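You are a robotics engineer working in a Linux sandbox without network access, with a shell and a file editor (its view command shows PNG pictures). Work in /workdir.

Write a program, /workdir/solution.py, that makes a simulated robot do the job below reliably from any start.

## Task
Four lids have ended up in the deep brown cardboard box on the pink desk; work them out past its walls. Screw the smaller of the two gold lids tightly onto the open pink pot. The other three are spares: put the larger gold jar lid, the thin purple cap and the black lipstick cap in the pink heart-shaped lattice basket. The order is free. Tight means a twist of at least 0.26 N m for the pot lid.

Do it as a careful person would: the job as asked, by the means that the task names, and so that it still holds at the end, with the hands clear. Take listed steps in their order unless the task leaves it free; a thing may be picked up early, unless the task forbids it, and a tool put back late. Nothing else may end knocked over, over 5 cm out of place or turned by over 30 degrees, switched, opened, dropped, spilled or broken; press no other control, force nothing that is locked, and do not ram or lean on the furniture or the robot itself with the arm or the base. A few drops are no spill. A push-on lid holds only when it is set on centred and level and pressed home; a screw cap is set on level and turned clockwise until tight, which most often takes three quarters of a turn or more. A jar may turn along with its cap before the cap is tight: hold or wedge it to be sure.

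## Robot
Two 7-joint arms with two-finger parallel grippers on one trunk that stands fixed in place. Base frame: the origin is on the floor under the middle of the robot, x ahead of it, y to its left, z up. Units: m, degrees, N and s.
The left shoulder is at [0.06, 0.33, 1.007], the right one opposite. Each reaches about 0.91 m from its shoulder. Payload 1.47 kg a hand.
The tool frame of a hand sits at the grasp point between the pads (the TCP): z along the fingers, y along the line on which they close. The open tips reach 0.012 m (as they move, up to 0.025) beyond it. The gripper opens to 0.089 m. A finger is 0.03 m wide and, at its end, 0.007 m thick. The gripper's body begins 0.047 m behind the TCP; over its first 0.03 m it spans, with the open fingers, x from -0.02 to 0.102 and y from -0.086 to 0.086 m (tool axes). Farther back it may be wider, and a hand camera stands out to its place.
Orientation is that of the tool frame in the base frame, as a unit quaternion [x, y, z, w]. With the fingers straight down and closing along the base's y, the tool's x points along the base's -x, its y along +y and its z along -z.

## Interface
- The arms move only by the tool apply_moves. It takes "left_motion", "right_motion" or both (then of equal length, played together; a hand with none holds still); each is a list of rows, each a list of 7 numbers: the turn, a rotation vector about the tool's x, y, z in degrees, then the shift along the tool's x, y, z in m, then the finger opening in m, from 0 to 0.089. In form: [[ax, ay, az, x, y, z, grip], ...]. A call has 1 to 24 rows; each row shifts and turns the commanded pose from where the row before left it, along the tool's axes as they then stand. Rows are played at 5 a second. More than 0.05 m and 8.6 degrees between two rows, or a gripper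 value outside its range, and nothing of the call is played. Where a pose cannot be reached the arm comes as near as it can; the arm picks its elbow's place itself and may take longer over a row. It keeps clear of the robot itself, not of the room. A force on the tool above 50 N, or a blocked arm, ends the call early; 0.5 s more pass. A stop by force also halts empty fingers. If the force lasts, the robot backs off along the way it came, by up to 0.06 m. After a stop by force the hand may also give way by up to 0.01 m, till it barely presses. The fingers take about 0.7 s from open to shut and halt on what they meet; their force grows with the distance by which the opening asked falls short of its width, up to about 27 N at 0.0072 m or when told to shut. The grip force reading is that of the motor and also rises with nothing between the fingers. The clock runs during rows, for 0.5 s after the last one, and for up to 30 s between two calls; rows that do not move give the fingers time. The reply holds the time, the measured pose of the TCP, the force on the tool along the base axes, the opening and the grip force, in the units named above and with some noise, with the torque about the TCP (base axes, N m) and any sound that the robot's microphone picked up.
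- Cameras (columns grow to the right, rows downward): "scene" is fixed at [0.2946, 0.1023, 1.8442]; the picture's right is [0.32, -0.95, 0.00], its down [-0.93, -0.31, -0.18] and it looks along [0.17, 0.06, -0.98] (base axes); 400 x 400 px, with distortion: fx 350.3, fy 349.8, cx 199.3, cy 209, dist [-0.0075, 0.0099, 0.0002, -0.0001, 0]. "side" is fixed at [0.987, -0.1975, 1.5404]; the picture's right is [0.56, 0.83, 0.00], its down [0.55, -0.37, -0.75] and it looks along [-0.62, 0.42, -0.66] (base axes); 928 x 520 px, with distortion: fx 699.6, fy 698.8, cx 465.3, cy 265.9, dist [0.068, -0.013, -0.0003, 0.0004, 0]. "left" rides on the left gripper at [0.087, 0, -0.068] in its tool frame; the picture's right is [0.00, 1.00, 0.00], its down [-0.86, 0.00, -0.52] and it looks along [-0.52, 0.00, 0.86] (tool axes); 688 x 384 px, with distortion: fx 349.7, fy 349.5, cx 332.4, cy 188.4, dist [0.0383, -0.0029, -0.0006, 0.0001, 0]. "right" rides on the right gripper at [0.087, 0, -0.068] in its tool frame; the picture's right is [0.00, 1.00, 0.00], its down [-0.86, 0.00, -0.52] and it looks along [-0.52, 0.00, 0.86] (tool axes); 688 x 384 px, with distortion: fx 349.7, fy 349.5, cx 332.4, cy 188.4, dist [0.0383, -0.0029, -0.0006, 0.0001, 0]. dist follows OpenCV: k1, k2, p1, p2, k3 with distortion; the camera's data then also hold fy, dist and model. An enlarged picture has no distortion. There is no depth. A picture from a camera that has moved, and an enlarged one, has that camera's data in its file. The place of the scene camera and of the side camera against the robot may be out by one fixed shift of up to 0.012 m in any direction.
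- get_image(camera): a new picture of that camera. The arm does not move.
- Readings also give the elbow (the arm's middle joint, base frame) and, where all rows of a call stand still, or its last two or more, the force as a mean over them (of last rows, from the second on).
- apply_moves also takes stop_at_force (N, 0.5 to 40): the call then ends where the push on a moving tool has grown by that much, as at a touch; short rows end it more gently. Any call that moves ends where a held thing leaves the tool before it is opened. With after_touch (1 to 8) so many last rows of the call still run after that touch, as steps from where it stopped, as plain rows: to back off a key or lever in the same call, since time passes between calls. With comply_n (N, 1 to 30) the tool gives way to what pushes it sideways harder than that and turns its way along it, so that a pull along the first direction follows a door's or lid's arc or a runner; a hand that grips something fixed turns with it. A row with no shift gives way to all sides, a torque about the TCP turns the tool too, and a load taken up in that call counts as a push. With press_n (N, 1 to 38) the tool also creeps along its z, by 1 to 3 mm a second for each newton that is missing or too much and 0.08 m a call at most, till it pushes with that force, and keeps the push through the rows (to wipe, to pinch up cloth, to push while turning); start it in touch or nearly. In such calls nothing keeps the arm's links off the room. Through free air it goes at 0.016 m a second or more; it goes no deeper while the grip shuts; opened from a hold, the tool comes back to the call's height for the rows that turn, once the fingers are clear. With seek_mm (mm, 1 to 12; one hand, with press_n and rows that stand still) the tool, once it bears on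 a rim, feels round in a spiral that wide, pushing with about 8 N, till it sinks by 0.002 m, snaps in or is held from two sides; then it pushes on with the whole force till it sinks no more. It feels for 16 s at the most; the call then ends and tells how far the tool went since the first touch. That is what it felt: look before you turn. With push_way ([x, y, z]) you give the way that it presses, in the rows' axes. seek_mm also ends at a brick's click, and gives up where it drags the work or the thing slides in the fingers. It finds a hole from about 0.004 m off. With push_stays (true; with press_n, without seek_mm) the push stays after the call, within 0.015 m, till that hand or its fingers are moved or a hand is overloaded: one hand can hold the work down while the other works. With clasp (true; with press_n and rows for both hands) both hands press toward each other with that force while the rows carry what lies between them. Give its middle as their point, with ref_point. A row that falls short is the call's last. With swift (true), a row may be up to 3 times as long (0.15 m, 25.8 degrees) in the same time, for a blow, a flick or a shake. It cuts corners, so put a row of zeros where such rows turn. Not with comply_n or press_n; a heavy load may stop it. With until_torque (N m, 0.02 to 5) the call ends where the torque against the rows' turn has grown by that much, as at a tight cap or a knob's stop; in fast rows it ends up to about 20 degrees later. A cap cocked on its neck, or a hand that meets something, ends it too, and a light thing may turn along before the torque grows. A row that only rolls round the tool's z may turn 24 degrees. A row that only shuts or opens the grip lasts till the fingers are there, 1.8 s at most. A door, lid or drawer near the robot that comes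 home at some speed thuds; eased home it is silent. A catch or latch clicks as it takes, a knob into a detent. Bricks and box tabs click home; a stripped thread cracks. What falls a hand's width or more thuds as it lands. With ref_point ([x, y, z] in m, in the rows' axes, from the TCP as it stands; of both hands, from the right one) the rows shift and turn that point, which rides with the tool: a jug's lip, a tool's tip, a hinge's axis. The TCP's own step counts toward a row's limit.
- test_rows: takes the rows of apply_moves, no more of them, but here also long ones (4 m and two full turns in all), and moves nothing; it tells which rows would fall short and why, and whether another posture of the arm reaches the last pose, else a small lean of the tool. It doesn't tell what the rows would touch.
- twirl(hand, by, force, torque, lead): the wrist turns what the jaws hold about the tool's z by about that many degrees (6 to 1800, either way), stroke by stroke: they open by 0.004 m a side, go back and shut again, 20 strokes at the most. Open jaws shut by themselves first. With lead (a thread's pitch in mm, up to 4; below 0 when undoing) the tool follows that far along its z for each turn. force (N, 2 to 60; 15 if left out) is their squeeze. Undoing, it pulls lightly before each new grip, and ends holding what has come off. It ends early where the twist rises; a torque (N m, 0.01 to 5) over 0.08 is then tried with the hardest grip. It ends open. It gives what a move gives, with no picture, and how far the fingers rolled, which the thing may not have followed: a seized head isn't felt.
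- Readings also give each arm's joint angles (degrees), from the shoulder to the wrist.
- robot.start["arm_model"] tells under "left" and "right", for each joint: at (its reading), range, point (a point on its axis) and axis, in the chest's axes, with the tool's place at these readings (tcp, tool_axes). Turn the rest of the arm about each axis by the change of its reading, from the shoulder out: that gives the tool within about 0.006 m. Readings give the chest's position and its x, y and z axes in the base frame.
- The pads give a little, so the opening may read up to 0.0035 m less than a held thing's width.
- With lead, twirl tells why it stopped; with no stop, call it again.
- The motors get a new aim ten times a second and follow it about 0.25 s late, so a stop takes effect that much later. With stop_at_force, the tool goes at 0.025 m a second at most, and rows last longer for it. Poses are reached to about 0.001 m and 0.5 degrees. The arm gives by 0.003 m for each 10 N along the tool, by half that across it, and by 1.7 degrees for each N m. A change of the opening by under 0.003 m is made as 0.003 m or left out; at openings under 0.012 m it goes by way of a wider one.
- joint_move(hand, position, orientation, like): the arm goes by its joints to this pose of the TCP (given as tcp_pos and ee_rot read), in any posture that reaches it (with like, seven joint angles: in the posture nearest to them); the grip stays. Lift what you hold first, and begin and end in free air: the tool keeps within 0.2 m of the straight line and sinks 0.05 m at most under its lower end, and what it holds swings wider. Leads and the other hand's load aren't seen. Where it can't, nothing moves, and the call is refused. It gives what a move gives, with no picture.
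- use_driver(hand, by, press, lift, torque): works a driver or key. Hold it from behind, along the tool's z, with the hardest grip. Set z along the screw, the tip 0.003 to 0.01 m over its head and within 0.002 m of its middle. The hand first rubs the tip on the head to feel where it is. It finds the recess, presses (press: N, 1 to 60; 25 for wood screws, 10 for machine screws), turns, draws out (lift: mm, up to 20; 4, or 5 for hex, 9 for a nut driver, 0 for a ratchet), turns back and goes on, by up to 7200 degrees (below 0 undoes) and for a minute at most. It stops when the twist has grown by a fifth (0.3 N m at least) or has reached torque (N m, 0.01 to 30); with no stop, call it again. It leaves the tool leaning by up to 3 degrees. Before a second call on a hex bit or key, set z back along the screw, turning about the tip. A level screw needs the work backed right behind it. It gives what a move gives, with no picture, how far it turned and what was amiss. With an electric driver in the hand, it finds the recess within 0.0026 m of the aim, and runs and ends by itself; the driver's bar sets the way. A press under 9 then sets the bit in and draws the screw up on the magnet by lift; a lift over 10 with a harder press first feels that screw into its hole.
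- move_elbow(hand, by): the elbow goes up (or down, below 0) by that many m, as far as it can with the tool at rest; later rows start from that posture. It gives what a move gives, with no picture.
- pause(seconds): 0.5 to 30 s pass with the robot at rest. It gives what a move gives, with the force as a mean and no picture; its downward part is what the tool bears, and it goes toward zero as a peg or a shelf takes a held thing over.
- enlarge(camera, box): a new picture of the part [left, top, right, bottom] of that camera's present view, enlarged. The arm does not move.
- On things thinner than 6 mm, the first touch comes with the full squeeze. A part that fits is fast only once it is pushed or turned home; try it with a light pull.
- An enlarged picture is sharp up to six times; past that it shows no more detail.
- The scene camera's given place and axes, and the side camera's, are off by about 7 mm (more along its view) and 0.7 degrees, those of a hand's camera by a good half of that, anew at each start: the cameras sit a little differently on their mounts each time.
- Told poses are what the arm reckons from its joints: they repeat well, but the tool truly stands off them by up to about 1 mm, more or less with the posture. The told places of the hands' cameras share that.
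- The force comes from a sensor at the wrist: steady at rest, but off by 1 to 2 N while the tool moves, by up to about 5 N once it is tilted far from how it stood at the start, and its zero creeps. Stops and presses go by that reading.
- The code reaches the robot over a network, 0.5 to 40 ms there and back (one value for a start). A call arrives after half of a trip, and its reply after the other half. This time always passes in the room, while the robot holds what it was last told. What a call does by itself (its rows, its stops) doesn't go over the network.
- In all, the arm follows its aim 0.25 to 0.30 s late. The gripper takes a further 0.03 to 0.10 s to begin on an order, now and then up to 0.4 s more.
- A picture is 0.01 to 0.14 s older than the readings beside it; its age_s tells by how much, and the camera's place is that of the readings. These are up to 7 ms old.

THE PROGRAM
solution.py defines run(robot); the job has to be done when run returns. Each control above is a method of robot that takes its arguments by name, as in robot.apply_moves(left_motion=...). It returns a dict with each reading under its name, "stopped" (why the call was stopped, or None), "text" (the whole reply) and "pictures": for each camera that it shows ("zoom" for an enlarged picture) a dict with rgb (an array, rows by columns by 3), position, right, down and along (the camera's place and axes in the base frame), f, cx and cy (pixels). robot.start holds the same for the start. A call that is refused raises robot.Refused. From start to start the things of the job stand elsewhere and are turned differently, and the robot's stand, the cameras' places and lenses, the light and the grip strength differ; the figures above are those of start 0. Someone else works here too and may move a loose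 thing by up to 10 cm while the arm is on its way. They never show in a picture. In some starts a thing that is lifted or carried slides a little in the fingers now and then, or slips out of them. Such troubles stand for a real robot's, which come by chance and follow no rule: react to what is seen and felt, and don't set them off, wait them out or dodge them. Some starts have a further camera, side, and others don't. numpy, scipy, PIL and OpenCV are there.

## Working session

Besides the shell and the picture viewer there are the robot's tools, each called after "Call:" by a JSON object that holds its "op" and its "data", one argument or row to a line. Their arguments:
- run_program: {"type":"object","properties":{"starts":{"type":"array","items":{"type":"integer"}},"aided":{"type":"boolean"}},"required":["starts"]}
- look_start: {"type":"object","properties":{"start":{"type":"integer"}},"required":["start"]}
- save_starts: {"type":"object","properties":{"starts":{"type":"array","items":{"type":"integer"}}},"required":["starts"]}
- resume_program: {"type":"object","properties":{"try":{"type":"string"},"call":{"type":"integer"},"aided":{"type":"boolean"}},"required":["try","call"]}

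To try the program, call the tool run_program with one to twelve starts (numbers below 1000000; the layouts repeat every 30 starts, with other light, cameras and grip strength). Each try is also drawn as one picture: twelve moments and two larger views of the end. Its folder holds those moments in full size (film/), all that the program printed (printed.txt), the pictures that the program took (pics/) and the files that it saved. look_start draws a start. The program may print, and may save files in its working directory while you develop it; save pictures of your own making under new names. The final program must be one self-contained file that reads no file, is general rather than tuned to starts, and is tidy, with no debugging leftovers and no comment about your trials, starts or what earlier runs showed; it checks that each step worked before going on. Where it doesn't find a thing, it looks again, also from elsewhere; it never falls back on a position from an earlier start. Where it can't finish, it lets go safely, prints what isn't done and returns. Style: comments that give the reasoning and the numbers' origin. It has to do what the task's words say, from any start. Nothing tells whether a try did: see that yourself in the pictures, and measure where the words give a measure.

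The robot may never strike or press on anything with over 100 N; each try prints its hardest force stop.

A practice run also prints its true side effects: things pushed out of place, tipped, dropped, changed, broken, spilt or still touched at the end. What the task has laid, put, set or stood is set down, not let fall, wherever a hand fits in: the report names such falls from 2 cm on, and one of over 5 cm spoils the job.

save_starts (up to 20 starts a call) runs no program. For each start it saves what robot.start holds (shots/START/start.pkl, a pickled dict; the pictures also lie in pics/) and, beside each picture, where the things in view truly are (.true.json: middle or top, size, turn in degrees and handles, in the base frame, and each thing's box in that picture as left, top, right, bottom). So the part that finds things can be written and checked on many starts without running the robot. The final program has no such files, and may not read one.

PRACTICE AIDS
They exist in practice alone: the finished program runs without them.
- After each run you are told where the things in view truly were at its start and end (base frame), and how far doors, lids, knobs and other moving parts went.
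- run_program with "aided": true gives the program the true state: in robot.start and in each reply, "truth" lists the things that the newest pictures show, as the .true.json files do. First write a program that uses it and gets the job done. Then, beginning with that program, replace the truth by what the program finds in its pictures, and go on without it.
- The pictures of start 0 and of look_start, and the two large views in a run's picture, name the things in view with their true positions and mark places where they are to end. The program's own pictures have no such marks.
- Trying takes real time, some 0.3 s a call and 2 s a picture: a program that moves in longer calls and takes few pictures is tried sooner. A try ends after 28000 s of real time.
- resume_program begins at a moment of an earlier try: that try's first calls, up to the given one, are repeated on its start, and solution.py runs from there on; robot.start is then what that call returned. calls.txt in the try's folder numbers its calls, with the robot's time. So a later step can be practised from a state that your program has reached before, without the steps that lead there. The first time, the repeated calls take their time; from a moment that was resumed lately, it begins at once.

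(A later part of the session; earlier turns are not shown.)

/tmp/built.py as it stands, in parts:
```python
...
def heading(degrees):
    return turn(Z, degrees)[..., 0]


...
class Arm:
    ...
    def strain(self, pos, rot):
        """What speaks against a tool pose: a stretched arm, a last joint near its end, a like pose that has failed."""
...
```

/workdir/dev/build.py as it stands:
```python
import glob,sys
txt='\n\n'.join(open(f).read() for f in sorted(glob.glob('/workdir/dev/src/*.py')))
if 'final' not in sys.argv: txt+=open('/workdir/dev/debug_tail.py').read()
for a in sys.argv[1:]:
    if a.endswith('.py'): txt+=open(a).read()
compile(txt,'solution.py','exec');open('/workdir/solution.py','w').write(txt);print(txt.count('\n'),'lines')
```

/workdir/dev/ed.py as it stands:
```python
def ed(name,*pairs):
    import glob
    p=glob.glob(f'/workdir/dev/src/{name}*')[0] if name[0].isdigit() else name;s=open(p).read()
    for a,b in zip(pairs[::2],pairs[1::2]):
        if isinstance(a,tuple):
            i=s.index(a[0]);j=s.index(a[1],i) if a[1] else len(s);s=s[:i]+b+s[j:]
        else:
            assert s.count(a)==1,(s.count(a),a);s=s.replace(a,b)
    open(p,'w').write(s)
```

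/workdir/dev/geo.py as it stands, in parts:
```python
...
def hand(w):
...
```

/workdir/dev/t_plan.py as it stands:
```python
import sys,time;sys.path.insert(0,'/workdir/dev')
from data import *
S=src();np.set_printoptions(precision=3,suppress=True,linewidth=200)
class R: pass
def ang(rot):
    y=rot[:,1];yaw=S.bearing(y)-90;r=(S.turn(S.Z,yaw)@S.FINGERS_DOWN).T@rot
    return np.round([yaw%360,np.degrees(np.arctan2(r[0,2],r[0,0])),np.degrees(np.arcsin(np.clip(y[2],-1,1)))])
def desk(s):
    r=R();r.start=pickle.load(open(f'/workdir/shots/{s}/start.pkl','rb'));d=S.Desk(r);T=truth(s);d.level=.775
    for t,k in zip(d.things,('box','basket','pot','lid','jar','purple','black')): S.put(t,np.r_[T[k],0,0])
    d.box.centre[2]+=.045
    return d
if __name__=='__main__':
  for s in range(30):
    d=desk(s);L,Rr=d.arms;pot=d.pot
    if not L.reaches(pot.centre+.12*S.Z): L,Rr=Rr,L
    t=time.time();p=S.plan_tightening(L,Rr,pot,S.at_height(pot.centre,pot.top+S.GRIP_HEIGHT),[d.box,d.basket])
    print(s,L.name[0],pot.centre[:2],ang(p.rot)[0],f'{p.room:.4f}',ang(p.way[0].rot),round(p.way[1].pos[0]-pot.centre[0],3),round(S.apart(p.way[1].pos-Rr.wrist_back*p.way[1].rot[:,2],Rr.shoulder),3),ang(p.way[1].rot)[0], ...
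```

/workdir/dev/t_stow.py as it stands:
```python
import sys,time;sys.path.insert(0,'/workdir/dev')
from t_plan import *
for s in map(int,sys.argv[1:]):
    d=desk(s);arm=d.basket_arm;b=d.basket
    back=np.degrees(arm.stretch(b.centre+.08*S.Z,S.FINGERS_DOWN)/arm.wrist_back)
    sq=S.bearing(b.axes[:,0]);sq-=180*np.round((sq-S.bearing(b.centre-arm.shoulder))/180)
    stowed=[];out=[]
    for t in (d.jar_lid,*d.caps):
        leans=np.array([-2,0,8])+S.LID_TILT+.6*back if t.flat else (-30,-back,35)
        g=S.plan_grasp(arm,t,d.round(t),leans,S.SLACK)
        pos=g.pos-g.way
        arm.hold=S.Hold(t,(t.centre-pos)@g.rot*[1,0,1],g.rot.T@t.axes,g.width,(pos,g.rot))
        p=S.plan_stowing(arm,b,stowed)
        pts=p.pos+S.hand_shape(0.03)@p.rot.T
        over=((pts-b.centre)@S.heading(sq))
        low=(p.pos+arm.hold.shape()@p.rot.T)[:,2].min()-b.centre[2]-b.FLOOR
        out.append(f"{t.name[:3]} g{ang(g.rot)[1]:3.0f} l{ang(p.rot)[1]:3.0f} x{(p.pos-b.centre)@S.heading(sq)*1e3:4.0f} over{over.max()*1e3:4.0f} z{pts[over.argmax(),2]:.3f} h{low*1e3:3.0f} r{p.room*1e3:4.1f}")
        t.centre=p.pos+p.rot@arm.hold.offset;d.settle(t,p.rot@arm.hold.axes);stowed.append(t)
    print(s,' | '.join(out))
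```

```bash
cd /workdir; python3 - <<'EOF'
import sys;sys.path.insert(0,'dev')
from ed import ed
ed('30','''    # The camera stays on the robot's side, where it has been looking for anything in the way.
''','''    # The camera stays on the robot's side, where it has been looking for anything in the way. Tall things may
    # stand behind the basket, so by choice the hand's far side does not reach out past its wall either.
''','''        cost = 0.1 * np.maximum(height, 0) + fault + arm.strain(pos, rot)
''','''        far_side = (pos - basket.centre) @ heading(square) + (heading(square) @ rot @ hand.T).max(-1)
        overhang = np.maximum(far_side - basket.OUTER[0] - 0.005, 0)
        cost = 0.1 * np.maximum(height, 0) + 0.06 * overhang + fault + arm.strain(pos, rot)
''')
EOF
export OMP_NUM_THREADS=1; time python3 dev/t_stow.py 0 1 2 3 5 6 8 10 14 19
```

```text
0 jar g 32 l -1 x -11 over  47 z0.906 h 10 r 3.0 | pur g  0 l  0 x -10 over  52 z0.966 h  0 r 3.7 | lip g  0 l-12 x  10 over  54 z0.923 h  0 r 3.3
1 jar g 32 l -1 x -11 over  47 z0.907 h 10 r 3.0 | pur g -0 l  0 x -11 over  51 z0.966 h  0 r 3.3 | lip g  0 l -9 x  10 over  59 z0.921 h  0 r 3.1
2 jar g 32 l  1 x -11 over  51 z0.943 h 13 r 3.0 | pur g -0 l -0 x -11 over  52 z0.966 h  0 r 3.5 | lip g -0 l-11 x   9 over  54 z0.923 h  0 r 3.0
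3 jar g 32 l -1 x -11 over  48 z0.906 h 10 r 3.0 | pur g -0 l  0 x -12 over  50 z0.966 h  0 r 3.4 | lip g -0 l -7 x   9 over  60 z0.919 h -0 r 3.0
5 jar g 32 l  1 x -11 over  50 z0.950 h 12 r 3.0 | pur g -0 l  0 x -11 over  52 z0.966 h  0 r 3.0 | lip g -0 l-11 x   9 over  54 z0.923 h  0 r 3.1
6 jar g 32 l  1 x -11 over  50 z0.950 h 12 r 3.0 | pur g  0 l  0 x -11 over  51 z0.929 h  0 r 3.3 | lip g -0 l -8 x   9 over  59 z0.920 h  0 r 3.1
8 jar g 32 l  1 x -11 over  50 z0.950 h 12 r 3.0 | pur g -0 l  0 x -12 over  50 z0.966 h  0 r 3.1 | lip g -0 l-11 x   8 over  54 z0.922 h  0 r 3.0
10 jar g 40 l-14 x  -6 over  36 z0.957 h 40 r 2.9 | pur g-17 l-20 x   7 over  40 z0.943 h -0 r 3.1 | lip g 25 l-15 x   5 over  45 z0.935 h 17 r 3.0
14 jar g 32 l -1 x -11 over  47 z0.906 h 10 r 3.0 | pur g  0 l  0 x -10 over  52 z0.966 h  0 r 3.9 | lip g  0 l-11 x  10 over  54 z0.923 h  0 r 3.0
19 jar g 32 l -1 x -11 over  47 z0.906 h 10 r 3.0 | pur g  0 l -0 x  -8 over  54 z0.966 h  0 r 3.6 | lip g  0 l-11 x  12 over  57 z0.923 h  0 r 3.1
real	1m4.263s
user	0m58.934s
sys	0m4.253s
```

```bash
cd /workdir; python3 dev/build.py; cat dev/debug_tail.py | head -90
```

```text
1932 lines


# ======== development logging only
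import time as _time, traceback as _tb, pickle as _pickle
np.set_printoptions(suppress=True, linewidth=220, precision=4)
_LOG = []; _TRUTH = {}; _STATE = {}
_NAMES = {'pot': 'rose balm pot', 'purple cap': 'marker cap', 'basket': 'lattice basket', 'box': 'open mailing box'}
def _log(*a):
    with open('log.txt', 'a') as f: f.write(' '.join(map(str, a)) + '\n')
def _ang(rot):
    y = rot[:, 1]; yaw = bearing(y) - 90; r = (turn(Z, yaw) @ FINGERS_DOWN).T @ rot
    return np.round([yaw % 360, np.degrees(np.arctan2(r[0, 2], r[0, 0])), np.degrees(np.arcsin(np.clip(y[2], -1, 1)))])
def _true(thing):
    t = _TRUTH.get(_NAMES.get(thing.name, thing.name))
    return None if t is None else (np.array(t.get('centre', t.get('top'))), t.get('tilt'), t.get('yaw'))
class _Proxy:
    def __init__(s, r): s._r = r; s.start = r.start; s.Refused = r.Refused; s.n = 0
    def __getattr__(s, name):
        f = getattr(s._r, name)
        def call(**k):
            s.n += 1
            try: r = f(**k)
            except s.Refused as e: _log(f'  #{s.n} {name} REFUSED {e}'); raise
            if name == 'get_image':
                _TRUTH.clear(); _TRUTH.update({t['name']: t for t in r.get('truth', [])}); _log(f'  #{s.n} image', k['camera'])
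            elif name == 'test_rows':
                for h in ('left', 'right'):
                    if r.get(h + ' hand would fall short'): _log(f'  #{s.n} test {h}', str(r[h + ' hand would fall short'])[:160])
            else:
                h = k.get('hand') or ('left' if 'left_motion' in k else 'right')
                o = {a: (np.round(b, 2) if a == 'push_way' else b) for a, b in k.items() if 'motion' not in a and a != 'hand'}
                snd = [l for l in r['text'].split('\n') if 'sound' in l or 'heard' in l]
                held = ''
                for a in _STATE['job'].desk.arms:
                    t = a.hold and {t['name']: t for t in r.get('truth', [])}.get(_NAMES.get(a.hold.thing.name, a.hold.thing.name))
                    if t and a.name == h:
                        rot = Rotation.from_quat(r[h + '_ee_rot']).as_matrix()
                        held = f"H{np.round(((np.array(t['centre']) - r[h + '_tcp_pos']) @ rot - a.hold.offset) * 1000, 1)}/{t['tilt']}/{np.degrees(np.arccos(min(1, abs((rot @ a.hold.axes)[2, 2])))):.0f}"
                _log(f"  #{s.n} t{r['time']} {name[:5]} {h[0]} n{len(k.get(h + '_motion', []))} {o or ''} p{r[h + '_tcp_pos']} a{_ang(Rotation.from_quat(r[h + '_ee_rot']).as_matrix())} F{r[h + '_wrist_force']} T{r[h + '_wrist_torque']} w{r[h + '_gripper_width']} g{r[h + '_gripper_force']} J7 {r[h + '_joint angles'][6]} e{np.round(r[h + '_elbow'], 2)}", held, ('STOP ' + r['stopped'][:130]) if r['stopped'] else '', snd or '')
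            return r
        return call
def _wrap(owner, name, after):
    f = owner[name] if isinstance(owner, dict) else getattr(owner, name)
    def g(*a, **k):
        if after is None: _log('>', name, *[getattr(x, 'name', '') for x in a]); return f(*a, **k)
        r = f(*a, **k); after(r, *a, **k); return r
    if isinstance(owner, dict): owner[name] = g
    else: setattr(owner, name, g)
def _spot(r, pictures, thing, *a):
    pose, score = r; t = _true(thing)
    _log('   see', thing.name, None if pose is None else np.round(pose, 4), f'score {score:.2f}', '' if t is None or pose is None else f'ERR {np.round((pose[:3] - t[0]) * 1000, 1)} tilt {t[1]} yaw {t[2]}')
for _n in ('spot_cylinder', 'spot_again', 'spot_basket', 'spot_box', 'refit_box'): _wrap(globals(), _n, _spot)
def _plan(name):
    def after(r, *a, **k):
        for p in (r if isinstance(r, tuple) else [r]):
            if isinstance(p, Plan): _log('   ', name, p.pos, _ang(p.rot), f'room {p.room:.4f} w{p.width}', [(q.pos, _ang(q.rot)) for q in p.way] if isinstance(p.way, list) else p.way)
            elif p is not None and np.ndim(p) == 1: _log('   ', name, p)
    return after
for _n in [n for n in list(globals()) if n.startswith('plan_')]: _wrap(globals(), _n, _plan(_n))
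_wrap(globals(), 'mounting_errors', lambda r, *a: _log('   mount', *r))
_wrap(Desk, 'felt', lambda r, s, t, c: _log(f'   level {c:+.4f} -> {s.level:.4f}'))
_wrap(Job, 'twist', lambda r, s, *a: _log(f'   TWIST {s.twisted:.3f}'))
_wrap(Arm, 'load', lambda r, a: _log(f'   LOAD {r:.2f}'))
_wrap(Desk, 'survey', lambda r, s: _log(f'   level {s.level:.4f}', s.box.centre))
for _n in [n for n, f in vars(Job).items() if callable(f) and n not in ('__init__', 'go', 'withdraw', 'attempt', 'feel_down')]: _wrap(Job, _n, None)
_wrap(Desk, 'locate', None)
_init = Job.__init__
def _job_init(s, robot): _init(s, robot); _STATE['job'] = s; _STATE['robot'] = robot
Job.__init__ = _job_init
def _dump(r, arm, at_held=False):
    d = _STATE['job'].desk; h = arm.hold
    with open('looks.pkl', 'ab') as f:
        _pickle.dump(dict(n=_STATE['robot'].n, arm=arm.name, pos=arm.pos, rot=arm.rot, width=float(arm.read('gripper_width')), mount=arm.mount, cast=arm.cast,
                          at_held=at_held, hold=h and (h.thing.name, h.offset, h.axes, h.width), truth=dict(_TRUTH), level=d.level, lid_on_pot=d.lid_on_pot,
                          things={t.name: (t.centre, t.axes) for t in d.things}), f)
_wrap(Arm, 'look', _dump)
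_print = print
def print(*a):
    import sys
    _print(*[str(x)[:150] for x in a]); _log('!!', *a)
    if sys.exc_info()[0] and not issubclass(sys.exc_info()[0], Setback): _log(_tb.format_exc()); _print(_tb.format_exc()[-400:])
_run = run
def run(robot):
    p = _Proxy(robot); t0 = _time.process_time()
    try: _run(p)
    except Exception: _log(_tb.format_exc()); _print(_tb.format_exc()[-700:])
    _log('cpu', round(_time.process_time() - t0))
```

Call:
{"op": "run_program", "data": {
  "starts": [82,83,84,85,86,87,88,89,90,91,92,130],
  "aided": true
}}

```text
start 82: the program ran to its end; ended at 448 s after 254 calls; force stops 0; side effects: none; picture: runs/040_start82/film.png
truly, at the start (base frame, m): rose balm pot middle [0.407, -0.239, 0.797], turned 55.0 degrees; jar lid middle [0.595, -0.03, 0.786], turned -90.0 degrees; lattice basket top [0.663, 0.287, 0.779], turned -90.0 degrees; lipstick cap middle [0.535, -0.08, 0.8], turned -90.0 degrees; marker cap middle [0.525, -0.02, 0.808], turned -90.0 degrees; finger ring middle [0.479, 0.152, 0.798], turned -79.0 degrees; gold hair clip middle [0.395, 0.132, 0.78], turned -2.0 degrees; finger ring middle [0.477, 0.182, 0.798], turned -84.0 degrees; finger ring middle [0.477, 0.213, 0.798], turned -93.0 degrees; finger ring middle [0.477, 0.244, 0.798], turned -94.0 degrees; finger ring middle [0.522, 0.157, 0.798], turned -82.0 degrees; finger ring middle [0.518, 0.184, 0.798], turned -81.0 degrees; pot lid middle [0.6, -0.14, 0.786], turned -90.0 degrees; finger ring middle [0.519, 0.214, 0.798], turned -80.0 degrees; finger ring middle [0.475, 0.271, 0.798], turned -78.0 degrees; finger ring middle [0.513, 0.247, 0.798], turned -79.0 degrees
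truly, at the end (base frame, m): rose balm pot middle [0.406, -0.237, 0.797], turned 34.0 degrees; jar lid middle [0.664, 0.305, 0.786], turned 64.0 degrees; lipstick cap middle [0.689, 0.251, 0.8], turned 76.0 degrees; marker cap middle [0.655, 0.254, 0.808], turned 67.0 degrees; pot lid middle [0.406, -0.237, 0.817], turned 19.0 degrees; finger ring middle [0.471, 0.302, 0.798], turned -88.0 degrees; finger ring middle [0.475, 0.271, 0.798], turned -78.0 degrees; finger ring middle [0.477, 0.244, 0.798], turned -94.0 degrees; finger ring middle [0.513, 0.305, 0.798], turned -86.0 degrees; finger ring middle [0.477, 0.213, 0.798], turned -93.0 degrees; finger ring middle [0.512, 0.272, 0.798], turned -92.0 degrees; finger ring middle [0.513, 0.247, 0.798], turned -79.0 degrees; finger ring middle [0.477, 0.182, 0.798], turned -84.0 degrees; ring tray middle [0.496, 0.229, 0.791], turned -87.0 degrees; finger ring middle [0.519, 0.214, 0.798], turned -80.0 degrees
truly, parts that move: pink desk upper left drawer slides from 0 (shut) to 220 (open) mm: 0 at the start, 0 to 0 on the way, 0 at the end; card terminal ok key slides from 0 (shut) to 3 (open) mm: -0 at the start, -0 to -0 on the way, -0 at the end; calculator clear key slides from 0 (shut) to 3 (open) mm: -0 at the start, -0 to -0 on the way, -0 at the end; calculator one key slides from 0 (shut) to 3 (open) mm: -0 at the start, -0 to -0 on the way, -0 at the end; calculator four key slides from 0 (shut) to 3 (open) mm: -0 at the start, -0 to -0 on the way, -0 at the end; calculator seven key slides from 0 (shut) to 3 (open) mm: -0 at the start, -0 to -0 on the way, -0 at the end; calculator zero key slides from 0 (shut) to 3 (open) mm: -0 at the start, -0 to -0 on the way, -0 at the end; calculator two key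 slides from 0 (shut) to 3 (open) mm: -0 at the start, -0 to -0 on the way, -0 at the end
the pot lid is screwed on with a twist of 0.39 N m

start 83: the program ran to its end; ended at 778 s after 456 calls; force stops 0; side effects: none; picture: runs/040_start83/film.png
truly, at the start (base frame, m): rose balm pot middle [0.462, 0.146, 0.797], turned 15.0 degrees; jar lid middle [0.645, 0.07, 0.786], turned -90.0 degrees; lattice basket top [0.713, 0.387, 0.779], turned -90.0 degrees; lipstick cap middle [0.585, 0.02, 0.8], turned -90.0 degrees; marker cap middle [0.575, 0.08, 0.808], turned -90.0 degrees; gold hair clip middle [0.445, 0.232, 0.78], turned -2.0 degrees; finger ring middle [0.529, 0.251, 0.798], turned -79.0 degrees; finger ring middle [0.527, 0.282, 0.798], turned -84.0 degrees; finger ring middle [0.527, 0.313, 0.798], turned -93.0 degrees; finger ring middle [0.527, 0.344, 0.798], turned -94.0 degrees; open mailing box middle [0.62, 0.02, 0.82], turned -90.0 degrees; finger ring middle [0.525, 0.371, 0.798], turned -78.0 degrees; finger ring middle [0.572, 0.257, 0.798], turned -82.0 degrees; finger ring middle [0.568, 0.284, 0.798], turned -81.0 degrees
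truly, at the end (base frame, m): rose balm pot middle [0.467, 0.147, 0.797], turned 7.0 degrees; jar lid middle [0.713, 0.409, 0.786], turned -124.0 degrees; lattice basket top [0.713, 0.417, 0.779], turned -91.0 degrees; lipstick cap middle [0.716, 0.441, 0.801], turned -61.0 degrees; marker cap middle [0.721, 0.354, 0.787], turned 87.0 degrees; pot lid middle [0.467, 0.147, 0.817], turned 55.0 degrees; gold hair clip middle [0.445, 0.232, 0.78], turned -2.0 degrees; finger ring middle [0.527, 0.344, 0.798], turned -94.0 degrees; finger ring middle [0.527, 0.313, 0.798], turned -93.0 degrees; finger ring middle [0.525, 0.371, 0.798], turned -78.0 degrees; finger ring middle [0.527, 0.282, 0.798], turned -84.0 degrees; finger ring middle [0.521, 0.401, 0.798], turned -88.0 degrees; finger ring middle [0.529, 0.251, 0.798], turned -79.0 degrees
truly, parts that move: card terminal ok key slides from 0 (shut) to 3 (open) mm: -0 at the start, -0 to -0 on the way, -0 at the end; calculator seven key slides from 0 (shut) to 3 (open) mm: -0 at the start, -0 to -0 on the way, -0 at the end; calculator clear key slides from 0 (shut) to 3 (open) mm: -0 at the start, -0 to -0 on the way, -0 at the end; calculator one key slides from 0 (shut) to 3 (open) mm: -0 at the start, -0 to -0 on the way, -0 at the end; calculator four key slides from 0 (shut) to 3 (open) mm: -0 at the start, -0 to -0 on the way, -0 at the end; calculator zero key slides from 0 (shut) to 3 (open) mm: -0 at the start, -0 to -0 on the way, -0 at the end; calculator two key slides from 0 (shut) to 3 (open) mm: -0 at the start, -0 to -0 on the way, -0 at the end; calculator five key slides from 0 (shut) to 3 (open) mm: -0 at the start, -0 to -0 on the way, -0 at the end
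put the jar lid in the basket: the jar lid slipped out of the fingers
put the jar lid in the basket: the jar lid is not to be seen on the desk
put the purple cap in the basket: the purple cap did not go down into the basket
put the lipstick cap in the basket: the lipstick cap did not go down into the basket
put the lipstick cap in the basket: the lipstick cap slipped out of the fingers
put the lipstick cap in the basket: the lipstick cap did not go down into the basket
the pot lid is screwed on with a twist of 0.44 N m

start 84: the program ran to its end; ended at 443 s after 260 calls; force stops 0; side effects: none; picture: runs/040_start84/film.png
truly, at the start (base frame, m): rose balm pot middle [0.423, -0.016, 0.797], turned 92.0 degrees; jar lid middle [0.595, 0.02, 0.786], turned -90.0 degrees; lattice basket top [0.663, 0.337, 0.779], turned -90.0 degrees; lipstick cap middle [0.535, -0.03, 0.8], turned -90.0 degrees; marker cap middle [0.525, 0.03, 0.808], turned -90.0 degrees; open mailing box middle [0.57, -0.03, 0.82], turned -90.0 degrees; finger ring middle [0.479, 0.201, 0.798], turned -79.0 degrees; gold hair clip middle [0.395, 0.182, 0.78], turned -2.0 degrees; finger ring middle [0.477, 0.232, 0.798], turned -84.0 degrees; finger ring middle [0.477, 0.263, 0.798], turned -93.0 degrees; finger ring middle [0.522, 0.207, 0.798], turned -82.0 degrees; pot lid middle [0.6, -0.09, 0.786], turned -90.0 degrees; finger ring middle [0.518, 0.234, 0.798], turned -81.0 degrees; finger ring middle [0.477, 0.294, 0.798], turned -94.0 degrees; finger ring middle [0.519, 0.264, 0.798], turned -80.0 degrees; finger ring middle [0.475, 0.321, 0.798], turned -78.0 degrees
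truly, at the end (base frame, m): rose balm pot middle [0.427, -0.015, 0.797], turned 90.0 degrees; jar lid middle [0.662, 0.354, 0.786], turned 49.0 degrees; lattice basket top [0.662, 0.337, 0.779], turned -90.0 degrees; lipstick cap middle [0.684, 0.3, 0.8], turned 79.0 degrees; marker cap middle [0.653, 0.306, 0.808], turned 85.0 degrees; finger ring middle [0.471, 0.352, 0.798], turned -88.0 degrees; finger ring middle [0.475, 0.321, 0.798], turned -78.0 degrees; finger ring middle [0.477, 0.294, 0.798], turned -94.0 degrees; finger ring middle [0.477, 0.263, 0.798], turned -93.0 degrees; finger ring middle [0.477, 0.232, 0.798], turned -84.0 degrees; finger ring middle [0.512, 0.322, 0.798], turned -92.0 degrees; finger ring middle [0.513, 0.354, 0.798], turned -86.0 degrees; finger ring middle [0.514, 0.297, 0.798], turned -79.0 degrees; finger ring middle [0.479, 0.201, 0.798], turned -79.0 degrees; ring tray middle [0.496, 0.279, 0.791], turned -87.0 degrees; finger ring middle [0.519, 0.264, 0.798], turned -80.0 degrees
truly, parts that move: card terminal ok key slides from 0 (shut) to 3 (open) mm: -0 at the start, -0 to -0 on the way, -0 at the end; calculator seven key slides from 0 (shut) to 3 (open) mm: -0 at the start, -0 to -0 on the way, -0 at the end; calculator clear key slides from 0 (shut) to 3 (open) mm: -0 at the start, -0 to -0 on the way, -0 at the end; calculator one key slides from 0 (shut) to 3 (open) mm: -0 at the start, -0 to -0 on the way, -0 at the end; calculator four key slides from 0 (shut) to 3 (open) mm: -0 at the start, -0 to -0 on the way, -0 at the end; calculator zero key slides from 0 (shut) to 3 (open) mm: -0 at the start, -0 to -0 on the way, -0 at the end; calculator two key slides from 0 (shut) to 3 (open) mm: -0 at the start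, -0 to -0 on the way, -0 at the end; calculator five key slides from 0 (shut) to 3 (open) mm: -0 at the start, -0 to -0 on the way, -0 at the end
the pot lid is screwed on with a twist of 0.39 N m

start 85: the program ran to its end; ended at 453 s after 261 calls; force stops 0; side effects: none; picture: runs/040_start85/film.png
truly, at the start (base frame, m): rose balm pot middle [0.426, -0.045, 0.797], turned -7.0 degrees; jar lid middle [0.595, 0.02, 0.786], turned -90.0 degrees; lattice basket top [0.663, 0.337, 0.779], turned -90.0 degrees; lipstick cap middle [0.535, -0.03, 0.8], turned -90.0 degrees; marker cap middle [0.525, 0.03, 0.808], turned -90.0 degrees; finger ring middle [0.479, 0.201, 0.798], turned -79.0 degrees; gold hair clip middle [0.395, 0.182, 0.78], turned -2.0 degrees; finger ring middle [0.477, 0.232, 0.798], turned -84.0 degrees; finger ring middle [0.477, 0.263, 0.798], turned -93.0 degrees; finger ring middle [0.522, 0.207, 0.798], turned -82.0 degrees; finger ring middle [0.518, 0.234, 0.798], turned -81.0 degrees; open mailing box middle [0.57, -0.03, 0.82], turned -90.0 degrees; finger ring middle [0.477, 0.294, 0.798], turned -94.0 degrees; finger ring middle [0.519, 0.264, 0.798], turned -80.0 degrees
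truly, at the end (base frame, m): rose balm pot middle [0.428, -0.047, 0.797], turned -14.0 degrees; jar lid middle [0.664, 0.353, 0.786], turned 64.0 degrees; lattice basket top [0.663, 0.337, 0.779], turned -89.0 degrees; lipstick cap middle [0.68, 0.298, 0.8], turned 68.0 degrees; marker cap middle [0.651, 0.3, 0.808], turned 89.0 degrees; finger ring middle [0.471, 0.352, 0.798], turned -88.0 degrees; finger ring middle [0.475, 0.321, 0.798], turned -78.0 degrees; finger ring middle [0.477, 0.294, 0.798], turned -94.0 degrees; finger ring middle [0.477, 0.263, 0.798], turned -93.0 degrees; finger ring middle [0.477, 0.232, 0.798], turned -84.0 degrees; finger ring middle [0.512, 0.322, 0.798], turned -92.0 degrees; finger ring middle [0.513, 0.354, 0.798], turned -86.0 degrees; finger ring middle [0.514, 0.297, 0.798], turned -79.0 degrees; finger ring middle [0.479, 0.201, 0.798], turned -79.0 degrees; ring tray middle [0.496, 0.279, 0.791], turned -87.0 degrees; finger ring middle [0.519, 0.264, 0.798], turned -80.0 degrees
truly, parts that move: pink desk upper left drawer slides from 0 (shut) to 220 (open) mm: 0 at the start, 0 to 0 on the way, 0 at the end; card terminal ok key slides from 0 (shut) to 3 (open) mm: -0 at the start, -0 to -0 on the way, -0 at the end; calculator clear key slides from 0 (shut) to 3 (open) mm: -0 at the start, -0 to -0 on the way, -0 at the end; calculator one key slides from 0 (shut) to 3 (open) mm: -0 at the start, -0 to -0 on the way, -0 at the end; calculator four key slides from 0 (shut) to 3 (open) mm: -0 at the start, -0 to -0 on the way, -0 at the end; calculator seven key slides from 0 (shut) to 3 (open) mm: -0 at the start, -0 to -0 on the way, -0 at the end; calculator zero key slides from 0 (shut) to 3 (open) mm: -0 at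 the start, -0 to -0 on the way, -0 at the end; calculator two key slides from 0 (shut) to 3 (open) mm: -0 at the start, -0 to -0 on the way, -0 at the end
the pot lid is screwed on with a twist of 0.39 N m

start 86: the program ran to its end; ended at 421 s after 249 calls; force stops 0; side effects: none; picture: runs/040_start86/film.png
truly, at the start (base frame, m): rose balm pot middle [0.443, -0.088, 0.797], turned -110.0 degrees; jar lid middle [0.645, 0.02, 0.786], turned -90.0 degrees; lattice basket top [0.713, 0.337, 0.779], turned -90.0 degrees; lipstick cap middle [0.585, -0.03, 0.8], turned -90.0 degrees; marker cap middle [0.575, 0.03, 0.808], turned -90.0 degrees; gold hair clip middle [0.445, 0.182, 0.78], turned -2.0 degrees; finger ring middle [0.529, 0.201, 0.798], turned -79.0 degrees; finger ring middle [0.527, 0.232, 0.798], turned -84.0 degrees; finger ring middle [0.527, 0.263, 0.798], turned -93.0 degrees
truly, at the end (base frame, m): rose balm pot middle [0.446, -0.087, 0.797], turned -119.0 degrees; jar lid middle [0.711, 0.354, 0.786], turned 46.0 degrees; lattice basket top [0.712, 0.337, 0.779], turned -90.0 degrees; lipstick cap middle [0.732, 0.301, 0.8], turned 87.0 degrees; marker cap middle [0.701, 0.304, 0.808], turned 64.0 degrees; finger ring middle [0.521, 0.351, 0.798], turned -88.0 degrees; finger ring middle [0.525, 0.321, 0.798], turned -78.0 degrees; finger ring middle [0.527, 0.294, 0.798], turned -94.0 degrees; finger ring middle [0.527, 0.263, 0.798], turned -93.0 degrees; finger ring middle [0.527, 0.232, 0.798], turned -84.0 degrees
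truly, parts that move: card terminal ok key slides from 0 (shut) to 3 (open) mm: -0 at the start, -0 to -0 on the way, -0 at the end; calculator seven key slides from 0 (shut) to 3 (open) mm: -0 at the start, -0 to -0 on the way, -0 at the end; calculator clear key slides from 0 (shut) to 3 (open) mm: -0 at the start, -0 to -0 on the way, -0 at the end; calculator one key slides from 0 (shut) to 3 (open) mm: -0 at the start, -0 to -0 on the way, -0 at the end; calculator four key slides from 0 (shut) to 3 (open) mm: -0 at the start, -0 to -0 on the way, -0 at the end; calculator zero key slides from 0 (shut) to 3 (open) mm: -0 at the start, -0 to -0 on the way, -0 at the end; calculator two key slides from 0 (shut) to 3 (open) mm: -0 at the start, -0 to -0 on the way, -0 at the end; calculator five key slides from 0 (shut) to 3 (open) mm: -0 at the start, -0 to -0 on the way, -0 at the end
the pot lid is screwed on with a twist of 0.40 N m

start 87: the program ran to its end; ended at 442 s after 259 calls; force stops 0; side effects: none; picture: runs/040_start87/film.png
truly, at the start (base frame, m): rose balm pot middle [0.473, -0.037, 0.797], turned 81.0 degrees; jar lid middle [0.645, 0.07, 0.786], turned -90.0 degrees; lattice basket top [0.713, 0.387, 0.779], turned -90.0 degrees; lipstick cap middle [0.585, 0.02, 0.8], turned -90.0 degrees; marker cap middle [0.575, 0.08, 0.808], turned -90.0 degrees; gold hair clip middle [0.445, 0.232, 0.78], turned -2.0 degrees; finger ring middle [0.529, 0.251, 0.798], turned -79.0 degrees; finger ring middle [0.527, 0.282, 0.798], turned -84.0 degrees; finger ring middle [0.527, 0.313, 0.798], turned -93.0 degrees; finger ring middle [0.572, 0.257, 0.798], turned -82.0 degrees; finger ring middle [0.527, 0.344,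 0.798], turned -94.0 degrees; finger ring middle [0.568, 0.284, 0.798], turned -81.0 degrees; finger ring middle [0.525, 0.371, 0.798], turned -78.0 degrees; finger ring middle [0.569, 0.314, 0.798], turned -80.0 degrees; ring tray middle [0.546, 0.329, 0.791], turned -87.0 degrees; finger ring middle [0.564, 0.347, 0.798], turned -79.0 degrees
truly, at the end (base frame, m): rose balm pot middle [0.476, -0.039, 0.797], turned 78.0 degrees; jar lid middle [0.712, 0.403, 0.786], turned 67.0 degrees; lattice basket top [0.712, 0.388, 0.779], turned -89.0 degrees; lipstick cap middle [0.736, 0.348, 0.8], turned 61.0 degrees; marker cap middle [0.703, 0.351, 0.808], turned 63.0 degrees; finger ring middle [0.527, 0.344, 0.798], turned -94.0 degrees; gold hair clip middle [0.445, 0.232, 0.78], turned -2.0 degrees; finger ring middle [0.527, 0.313, 0.798], turned -93.0 degrees; finger ring middle [0.525, 0.371, 0.798], turned -78.0 degrees; finger ring middle [0.521, 0.401, 0.798], turned -88.0 degrees; finger ring middle [0.527, 0.282, 0.798], turned -84.0 degrees; finger ring middle [0.529, 0.251, 0.798], turned -79.0 degrees
truly, parts that move: card terminal ok key slides from 0 (shut) to 3 (open) mm: -0 at the start, -0 to -0 on the way, -0 at the end; calculator seven key slides from 0 (shut) to 3 (open) mm: -0 at the start, -0 to -0 on the way, -0 at the end; calculator clear key slides from 0 (shut) to 3 (open) mm: -0 at the start, -0 to -0 on the way, -0 at the end; calculator one key slides from 0 (shut) to 3 (open) mm: -0 at the start, -0 to -0 on the way, -0 at the end; calculator four key slides from 0 (shut) to 3 (open) mm: -0 at the start, -0 to -0 on the way, -0 at the end; calculator zero key slides from 0 (shut) to 3 (open) mm: -0 at the start, -0 to -0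 on the way, -0 at the end; calculator two key slides from 0 (shut) to 3 (open) mm: -0 at the start, -0 to -0 on the way, -0 at the end; calculator five key slides from 0 (shut) to 3 (open) mm: -0 at the start, -0 to -0 on the way, -0 at the end
the pot lid is screwed on with a twist of 0.44 N m

start 88: the program ran to its end; ended at 426 s after 250 calls; force stops 0; side effects: none; picture: runs/040_start88/film.png
truly, at the start (base frame, m): rose balm pot middle [0.454, -0.12, 0.797], turned 55.0 degrees; jar lid middle [0.645, -0.03, 0.786], turned -90.0 degrees; lattice basket top [0.713, 0.287, 0.779], turned -90.0 degrees; lipstick cap middle [0.585, -0.08, 0.8], turned -90.0 degrees; marker cap middle [0.575, -0.02, 0.808], turned -90.0 degrees; gold hair clip middle [0.445, 0.132, 0.78], turned -2.0 degrees; finger ring middle [0.529, 0.151, 0.798], turned -79.0 degrees; finger ring middle [0.527, 0.182, 0.798], turned -84.0 degrees; finger ring middle [0.527, 0.213, 0.798], turned -93.0 degrees; finger ring middle [0.572, 0.157, 0.798], turned -82.0 degrees; finger ring middle [0.527, 0.244, 0.798], turned -94.0 degrees; finger ring middle [0.568, 0.184, 0.798], turned -81.0 degrees; finger ring middle [0.569, 0.214, 0.798], turned -80.0 degrees; finger ring middle [0.525, 0.271, 0.798], turned -78.0 degrees; ring tray middle [0.546, 0.229, 0.791], turned -87.0 degrees; finger ring middle [0.564, 0.247, 0.798], turned -79.0 degrees
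truly, at the end (base frame, m): rose balm pot middle [0.457, -0.119, 0.797], turned 50.0 degrees; jar lid middle [0.713, 0.304, 0.786], turned 59.0 degrees; lattice basket top [0.714, 0.288, 0.779], turned -90.0 degrees; lipstick cap middle [0.74, 0.251, 0.8], turned 70.0 degrees; marker cap middle [0.706, 0.253, 0.808], turned 90.0 degrees; finger ring middle [0.521, 0.301, 0.798], turned -88.0 degrees; finger ring middle [0.525, 0.271, 0.798], turned -78.0 degrees; finger ring middle [0.527, 0.244, 0.798], turned -94.0 degrees; pot lid middle [0.457, -0.119, 0.817], turned 46.0 degrees
truly, parts that move: calculator seven key slides from 0 (shut) to 3 (open) mm: -0 at the start, -0 to -0 on the way, -0 at the end; calculator clear key slides from 0 (shut) to 3 (open) mm: -0 at the start, -0 to -0 on the way, -0 at the end; calculator one key slides from 0 (shut) to 3 (open) mm: -0 at the start, -0 to -0 on the way, -0 at the end; calculator four key slides from 0 (shut) to 3 (open) mm: -0 at the start, -0 to -0 on the way, -0 at the end; calculator zero key slides from 0 (shut) to 3 (open) mm: -0 at the start, -0 to -0 on the way, -0 at the end; calculator two key slides from 0 (shut) to 3 (open) mm: -0 at the start, -0 to -0 on the way, -0 at the end; calculator five key slides from 0 (shut) to 3 (open) mm: -0 at the start, -0 to -0 on the way, -0 at the end; calculator eight key slides from 0 (shut) to 3 (open) mm: -0 at the start, -0 to -0 on the way, -0 at the end
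the pot lid is screwed on with a twist of 0.40 N m

start 89: the program ran to its end; ended at 434 s after 251 calls; force stops 0; side effects: none; picture: runs/040_start89/film.png
truly, at the start (base frame, m): rose balm pot middle [0.354, 0.15, 0.797], turned 154.0 degrees; jar lid middle [0.545, 0.07, 0.786], turned -90.0 degrees; lattice basket top [0.613, 0.387, 0.779], turned -90.0 degrees; lipstick cap middle [0.485, 0.02, 0.8], turned -90.0 degrees; marker cap middle [0.475, 0.08, 0.808], turned -90.0 degrees; finger ring middle [0.429, 0.251, 0.798], turned -79.0 degrees; gold hair clip middle [0.345, 0.232, 0.78], turned -2.0 degrees; finger ring middle [0.427, 0.282, 0.798], turned -84.0 degrees; finger ring middle [0.427, 0.313, 0.798], turned -93.0 degrees; open mailing box middle [0.52, 0.02, 0.82], turned -90.0 degrees; finger ring middle [0.472, 0.257, 0.798], turned -82.0 degrees; finger ring middle [0.468, 0.284, 0.798], turned -81.0 degrees; finger ring middle [0.427, 0.344, 0.798], turned -94.0 degrees; finger ring middle [0.469, 0.314, 0.798], turned -80.0 degrees; pot lid middle [0.55, -0.04, 0.786], turned -90.0 degrees; finger ring middle [0.425, 0.371, 0.798], turned -78.0 degrees
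truly, at the end (base frame, m): rose balm pot middle [0.361, 0.155, 0.797], turned 130.0 degrees; jar lid middle [0.614, 0.404, 0.786], turned 62.0 degrees; lattice basket top [0.612, 0.388, 0.779], turned -90.0 degrees; lipstick cap middle [0.627, 0.348, 0.8], turned 65.0 degrees; marker cap middle [0.589, 0.34, 0.806], turned 69.0 degrees; finger ring middle [0.427, 0.344, 0.798], turned -94.0 degrees; finger ring middle [0.427, 0.313, 0.798], turned -93.0 degrees; finger ring middle [0.425, 0.371, 0.798], turned -78.0 degrees; finger ring middle [0.427, 0.282, 0.798], turned -84.0 degrees; finger ring middle [0.421, 0.402, 0.798], turned -88.0 degrees; pot lid middle [0.361, 0.155, 0.817], turned 49.0 degrees; finger ring middle [0.429, 0.251, 0.798], turned -79.0 degrees; finger ring middle [0.464, 0.347, 0.798], turned -79.0 degrees; finger ring middle [0.462, 0.372, 0.798], turned -92.0 degrees; finger ring middle [0.469, 0.314, 0.798], turned -80.0 degrees; finger ring middle [0.468, 0.284, 0.798], turned -81.0 degrees
truly, parts that move: pink desk upper left drawer slides from 0 (shut) to 220 (open) mm: 0 at the start, 0 to 0 on the way, 0 at the end; card terminal ok key slides from 0 (shut) to 3 (open) mm: -0 at the start, -0 to -0 on the way, -0 at the end; calculator seven key slides from 0 (shut) to 3 (open) mm: -0 at the start, -0 to -0 on the way, -0 at the end; calculator clear key slides from 0 (shut) to 3 (open) mm: -0 at the start, -0 to -0 on the way, -0 at the end; calculator one key slides from 0 (shut) to 3 (open) mm: -0 at the start, -0 to -0 on the way, -0 at the end; calculator four key slides from 0 (shut) to 3 (open) mm: -0 at the start, -0 to -0 on the way, -0 at the end; calculator zero key slides from 0 (shut) to 3 (open) mm: -0 at the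 start, -0 to -0 on the way, -0 at the end; calculator two key slides from 0 (shut) to 3 (open) mm: -0 at the start, -0 to -0 on the way, -0 at the end
the pot lid is screwed on with a twist of 0.43 N m

start 90: the program ran to its end; ended at 424 s after 249 calls; force stops 0; side effects: none; picture: runs/040_start90/film.png
truly, at the start (base frame, m): rose balm pot middle [0.397, -0.086, 0.797], turned 96.0 degrees; jar lid middle [0.595, 0.07, 0.786], turned -90.0 degrees; lattice basket top [0.663, 0.387, 0.779], turned -90.0 degrees; lipstick cap middle [0.535, 0.02, 0.8], turned -90.0 degrees; marker cap middle [0.525, 0.08, 0.808], turned -90.0 degrees; gold hair clip middle [0.395, 0.232, 0.78], turned -2.0 degrees; finger ring middle [0.479, 0.251, 0.798], turned -79.0 degrees; finger ring middle [0.477, 0.282, 0.798], turned -84.0 degrees; finger ring middle [0.477, 0.313, 0.798], turned -93.0 degrees; finger ring middle [0.522, 0.257, 0.798], turned -82.0 degrees; finger ring middle [0.518, 0.284, 0.798], turned -81.0 degrees; finger ring middle [0.477, 0.344, 0.798], turned -94.0 degrees; finger ring middle [0.519, 0.314, 0.798], turned -80.0 degrees; finger ring middle [0.475, 0.371, 0.798], turned -78.0 degrees; ring tray middle [0.496, 0.329, 0.791], turned -87.0 degrees; finger ring middle [0.514, 0.347, 0.798], turned -79.0 degrees
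truly, at the end (base frame, m): rose balm pot middle [0.399, -0.086, 0.797], turned 94.0 degrees; jar lid middle [0.663, 0.402, 0.786], turned 56.0 degrees; lattice basket top [0.663, 0.387, 0.779], turned -90.0 degrees; lipstick cap middle [0.687, 0.351, 0.8], turned 99.0 degrees; marker cap middle [0.656, 0.349, 0.808], turned 76.0 degrees; finger ring middle [0.477, 0.344, 0.798], turned -94.0 degrees; finger ring middle [0.477, 0.313, 0.798], turned -93.0 degrees; finger ring middle [0.475, 0.371, 0.798], turned -78.0 degrees; finger ring middle [0.477, 0.282, 0.798], turned -84.0 degrees; finger ring middle [0.471, 0.402, 0.798], turned -88.0 degrees; finger ring middle [0.479, 0.251, 0.798], turned -79.0 degrees; gold hair clip middle [0.395, 0.232, 0.78], turned -2.0 degrees; finger ring middle [0.514, 0.347, 0.798], turned -79.0 degrees; finger ring middle [0.512, 0.372, 0.798], turned -92.0 degrees; finger ring middle [0.519, 0.314, 0.798], turned -80.0 degrees; finger ring middle [0.518, 0.284, 0.798], turned -81.0 degrees
truly, parts that move: card terminal ok key slides from 0 (shut) to 3 (open) mm: -0 at the start, -0 to -0 on the way, -0 at the end; calculator seven key slides from 0 (shut) to 3 (open) mm: -0 at the start, -0 to -0 on the way, -0 at the end; calculator clear key slides from 0 (shut) to 3 (open) mm: -0 at the start, -0 to -0 on the way, -0 at the end; calculator one key slides from 0 (shut) to 3 (open) mm: -0 at the start, -0 to -0 on the way, -0 at the end; calculator four key slides from 0 (shut) to 3 (open) mm: -0 at the start, -0 to -0 on the way, -0 at the end; calculator zero key slides from 0 (shut) to 3 (open) mm: -0 at the start, -0 to -0 on the way, -0 at the end; calculator two key slides from 0 (shut) to 3 (open) mm: -0 at the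 start, -0 to -0 on the way, -0 at the end; calculator five key slides from 0 (shut) to 3 (open) mm: -0 at the start, -0 to -0 on the way, -0 at the end
the pot lid is screwed on with a twist of 0.41 N m

start 91: the program ran to its end; ended at 434 s after 248 calls; force stops 0; side effects: none; picture: runs/040_start91/film.png
truly, at the start (base frame, m): rose balm pot middle [0.441, -0.032, 0.797], turned 54.0 degrees; jar lid middle [0.645, 0.02, 0.786], turned -90.0 degrees; lattice basket top [0.713, 0.337, 0.779], turned -90.0 degrees; lipstick cap middle [0.585, -0.03, 0.8], turned -90.0 degrees; marker cap middle [0.575, 0.03, 0.808], turned -90.0 degrees; gold hair clip middle [0.445, 0.182, 0.78], turned -2.0 degrees; finger ring middle [0.529, 0.201, 0.798], turned -79.0 degrees; finger ring middle [0.527, 0.232, 0.798], turned -84.0 degrees; finger ring middle [0.527, 0.263, 0.798], turned -93.0 degrees; finger ring middle [0.572, 0.207, 0.798], turned -82.0 degrees; finger ring middle [0.568, 0.234, 0.798], turned -81.0 degrees; finger ring middle [0.527, 0.294, 0.798], turned -94.0 degrees; finger ring middle [0.569, 0.264, 0.798], turned -80.0 degrees; finger ring middle [0.525, 0.321, 0.798], turned -78.0 degrees; ring tray middle [0.546, 0.279, 0.791], turned -87.0 degrees; finger ring middle [0.564, 0.297, 0.798], turned -79.0 degrees
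truly, at the end (base frame, m): rose balm pot middle [0.443, -0.032, 0.797], turned 49.0 degrees; jar lid middle [0.712, 0.35, 0.786], turned 77.0 degrees; lattice basket top [0.713, 0.338, 0.779], turned -90.0 degrees; lipstick cap middle [0.71, 0.36, 0.814], turned 69.0 degrees; marker cap middle [0.707, 0.299, 0.808], turned 72.0 degrees; finger ring middle [0.521, 0.351, 0.798], turned -88.0 degrees; finger ring middle [0.525, 0.321, 0.798], turned -78.0 degrees; finger ring middle [0.527, 0.294, 0.798], turned -94.0 degrees; finger ring middle [0.527, 0.263, 0.798], turned -93.0 degrees
truly, parts that move: card terminal ok key slides from 0 (shut) to 3 (open) mm: -0 at the start, -0 to -0 on the way, -0 at the end; calculator seven key slides from 0 (shut) to 3 (open) mm: -0 at the start, -0 to -0 on the way, -0 at the end; calculator clear key slides from 0 (shut) to 3 (open) mm: -0 at the start, -0 to -0 on the way, -0 at the end; calculator one key slides from 0 (shut) to 3 (open) mm: -0 at the start, -0 to -0 on the way, -0 at the end; calculator four key slides from 0 (shut) to 3 (open) mm: -0 at the start, -0 to -0 on the way, -0 at the end; calculator zero key slides from 0 (shut) to 3 (open) mm: -0 at the start, -0 to -0 on the way, -0 at the end; calculator two key slides from 0 (shut) to 3 (open) mm: -0 at the start, -0 to -0 on the way, -0 at the end; calculator five key slides from 0 (shut) to 3 (open) mm: -0 at the start, -0 to -0 on the way, -0 at the end
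the pot lid is screwed on with a twist of 0.38 N m

start 92: the program ran to its end; ended at 455 s after 253 calls; force stops 0; side effects: none; picture: runs/040_start92/film.png
truly, at the start (base frame, m): rose balm pot middle [0.407, -0.121, 0.797], turned -46.0 degrees; jar lid middle [0.595, 0.02, 0.786], turned -90.0 degrees; lattice basket top [0.663, 0.337, 0.779], turned -90.0 degrees; lipstick cap middle [0.535, -0.03, 0.8], turned -90.0 degrees; marker cap middle [0.525, 0.03, 0.808], turned -90.0 degrees; gold hair clip middle [0.395, 0.182, 0.78], turned -2.0 degrees; finger ring middle [0.479, 0.201, 0.798], turned -79.0 degrees; finger ring middle [0.477, 0.232, 0.798], turned -84.0 degrees; finger ring middle [0.477, 0.263, 0.798], turned -93.0 degrees; finger ring middle [0.477, 0.294, 0.798], turned -94.0 degrees; finger ring middle [0.522, 0.207, 0.798], turned -82.0 degrees; finger ring middle [0.518, 0.234, 0.798], turned -81.0 degrees; finger ring middle [0.519, 0.264, 0.798], turned -80.0 degrees; finger ring middle [0.475, 0.321, 0.798], turned -78.0 degrees; ring tray middle [0.496, 0.279, 0.791], turned -87.0 degrees; finger ring middle [0.514, 0.297, 0.798], turned -79.0 degrees
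truly, at the end (base frame, m): rose balm pot middle [0.409, -0.122, 0.797], turned -49.0 degrees; jar lid middle [0.664, 0.357, 0.786], turned 61.0 degrees; lattice basket top [0.663, 0.338, 0.779], turned -90.0 degrees; lipstick cap middle [0.684, 0.303, 0.8], turned 81.0 degrees; marker cap middle [0.642, 0.291, 0.802], turned 96.0 degrees; finger ring middle [0.471, 0.352, 0.798], turned -88.0 degrees; finger ring middle [0.475, 0.321, 0.798], turned -78.0 degrees; finger ring middle [0.477, 0.294, 0.798], turned -94.0 degrees; finger ring middle [0.477, 0.263, 0.798], turned -93.0 degrees; finger ring middle [0.477, 0.232, 0.798], turned -84.0 degrees; pot lid middle [0.409, -0.122, 0.817], turned 44.0 degrees; finger ring middle [0.512, 0.322, 0.798], turned -92.0 degrees; finger ring middle [0.513, 0.354, 0.798], turned -86.0 degrees; finger ring middle [0.514, 0.297, 0.798], turned -79.0 degrees; finger ring middle [0.479, 0.201, 0.798], turned -79.0 degrees; finger ring middle [0.519, 0.264, 0.798], turned -80.0 degrees
truly, parts that move: card terminal ok key slides from 0 (shut) to 3 (open) mm: -0 at the start, -0 to -0 on the way, -0 at the end; calculator seven key slides from 0 (shut) to 3 (open) mm: -0 at the start, -0 to -0 on the way, -0 at the end; calculator clear key slides from 0 (shut) to 3 (open) mm: -0 at the start, -0 to -0 on the way, -0 at the end; calculator one key slides from 0 (shut) to 3 (open) mm: -0 at the start, -0 to -0 on the way, -0 at the end; calculator four key slides from 0 (shut) to 3 (open) mm: -0 at the start, -0 to -0 on the way, -0 at the end; calculator zero key slides from 0 (shut) to 3 (open) mm: -0 at the start, -0 to -0 on the way, -0 at the end; calculator two key slides from 0 (shut) to 3 (open) mm: -0 at the start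, -0 to -0 on the way, -0 at the end; calculator five key slides from 0 (shut) to 3 (open) mm: -0 at the start, -0 to -0 on the way, -0 at the end
the pot lid is screwed on with a twist of 0.41 N m

start 130: the program ran to its end; ended at 551 s after 313 calls; force stops 0; side effects: none; picture: runs/040_start130/film.png
truly, at the start (base frame, m): rose balm pot middle [0.552, -0.189, 0.797], turned 122.0 degrees; jar lid middle [0.745, -0.13, 0.786], turned -90.0 degrees; lattice basket top [0.813, 0.187, 0.779], turned -90.0 degrees; lipstick cap middle [0.685, -0.18, 0.8], turned -90.0 degrees; marker cap middle [0.675, -0.12, 0.808], turned -90.0 degrees; gold hair clip middle [0.545, 0.032, 0.78], turned -2.0 degrees; finger ring middle [0.627, 0.113, 0.798], turned -93.0 degrees; finger ring middle [0.627, 0.144, 0.798], turned -94.0 degrees; finger ring middle [0.627, 0.082, 0.798], turned -84.0 degrees; finger ring middle [0.625, 0.171, 0.798], turned -78.0 degrees; finger ring middle [0.621, 0.202, 0.798], turned -88.0 degrees; finger ring middle [0.629, 0.052, 0.798], turned -79.0 degrees; ring tray middle [0.646, 0.129, 0.791], turned -87.0 degrees; finger ring middle [0.663, 0.147, 0.798], turned -79.0 degrees; finger ring middle [0.662, 0.172, 0.798], turned -92.0 degrees; finger ring middle [0.669, 0.114, 0.798], turned -80.0 degrees
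truly, at the end (base frame, m): rose balm pot middle [0.555, -0.19, 0.797], turned 117.0 degrees; jar lid middle [0.813, 0.208, 0.786], turned 89.0 degrees; lattice basket top [0.813, 0.187, 0.779], turned -90.0 degrees; lipstick cap middle [0.832, 0.224, 0.814], turned 68.0 degrees; marker cap middle [0.832, 0.149, 0.808], turned 79.0 degrees
truly, parts that move: card terminal ok key slides from 0 (shut) to 3 (open) mm: -0 at the start, -0 to -0 on the way, -0 at the end; calculator clear key slides from 0 (shut) to 3 (open) mm: -0 at the start, -0 to -0 on the way, -0 at the end; calculator one key slides from 0 (shut) to 3 (open) mm: -0 at the start, -0 to -0 on the way, -0 at the end; calculator four key slides from 0 (shut) to 3 (open) mm: -0 at the start, -0 to -0 on the way, -0 at the end; calculator seven key slides from 0 (shut) to 3 (open) mm: -0 at the start, -0 to -0 on the way, -0 at the end; calculator zero key slides from 0 (shut) to 3 (open) mm: -0 at the start, -0 to -0 on the way, -0 at the end; calculator two key slides from 0 (shut) to 3 (open) mm: -0 at the start, -0 to -0 on the way, -0 at the end; calculator five key slides from 0 (shut) to 3 (open) mm: -0 at the start, -0 to -0 on the way, -0 at the end
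the pot lid is screwed on with a twist of 0.39 N m
```

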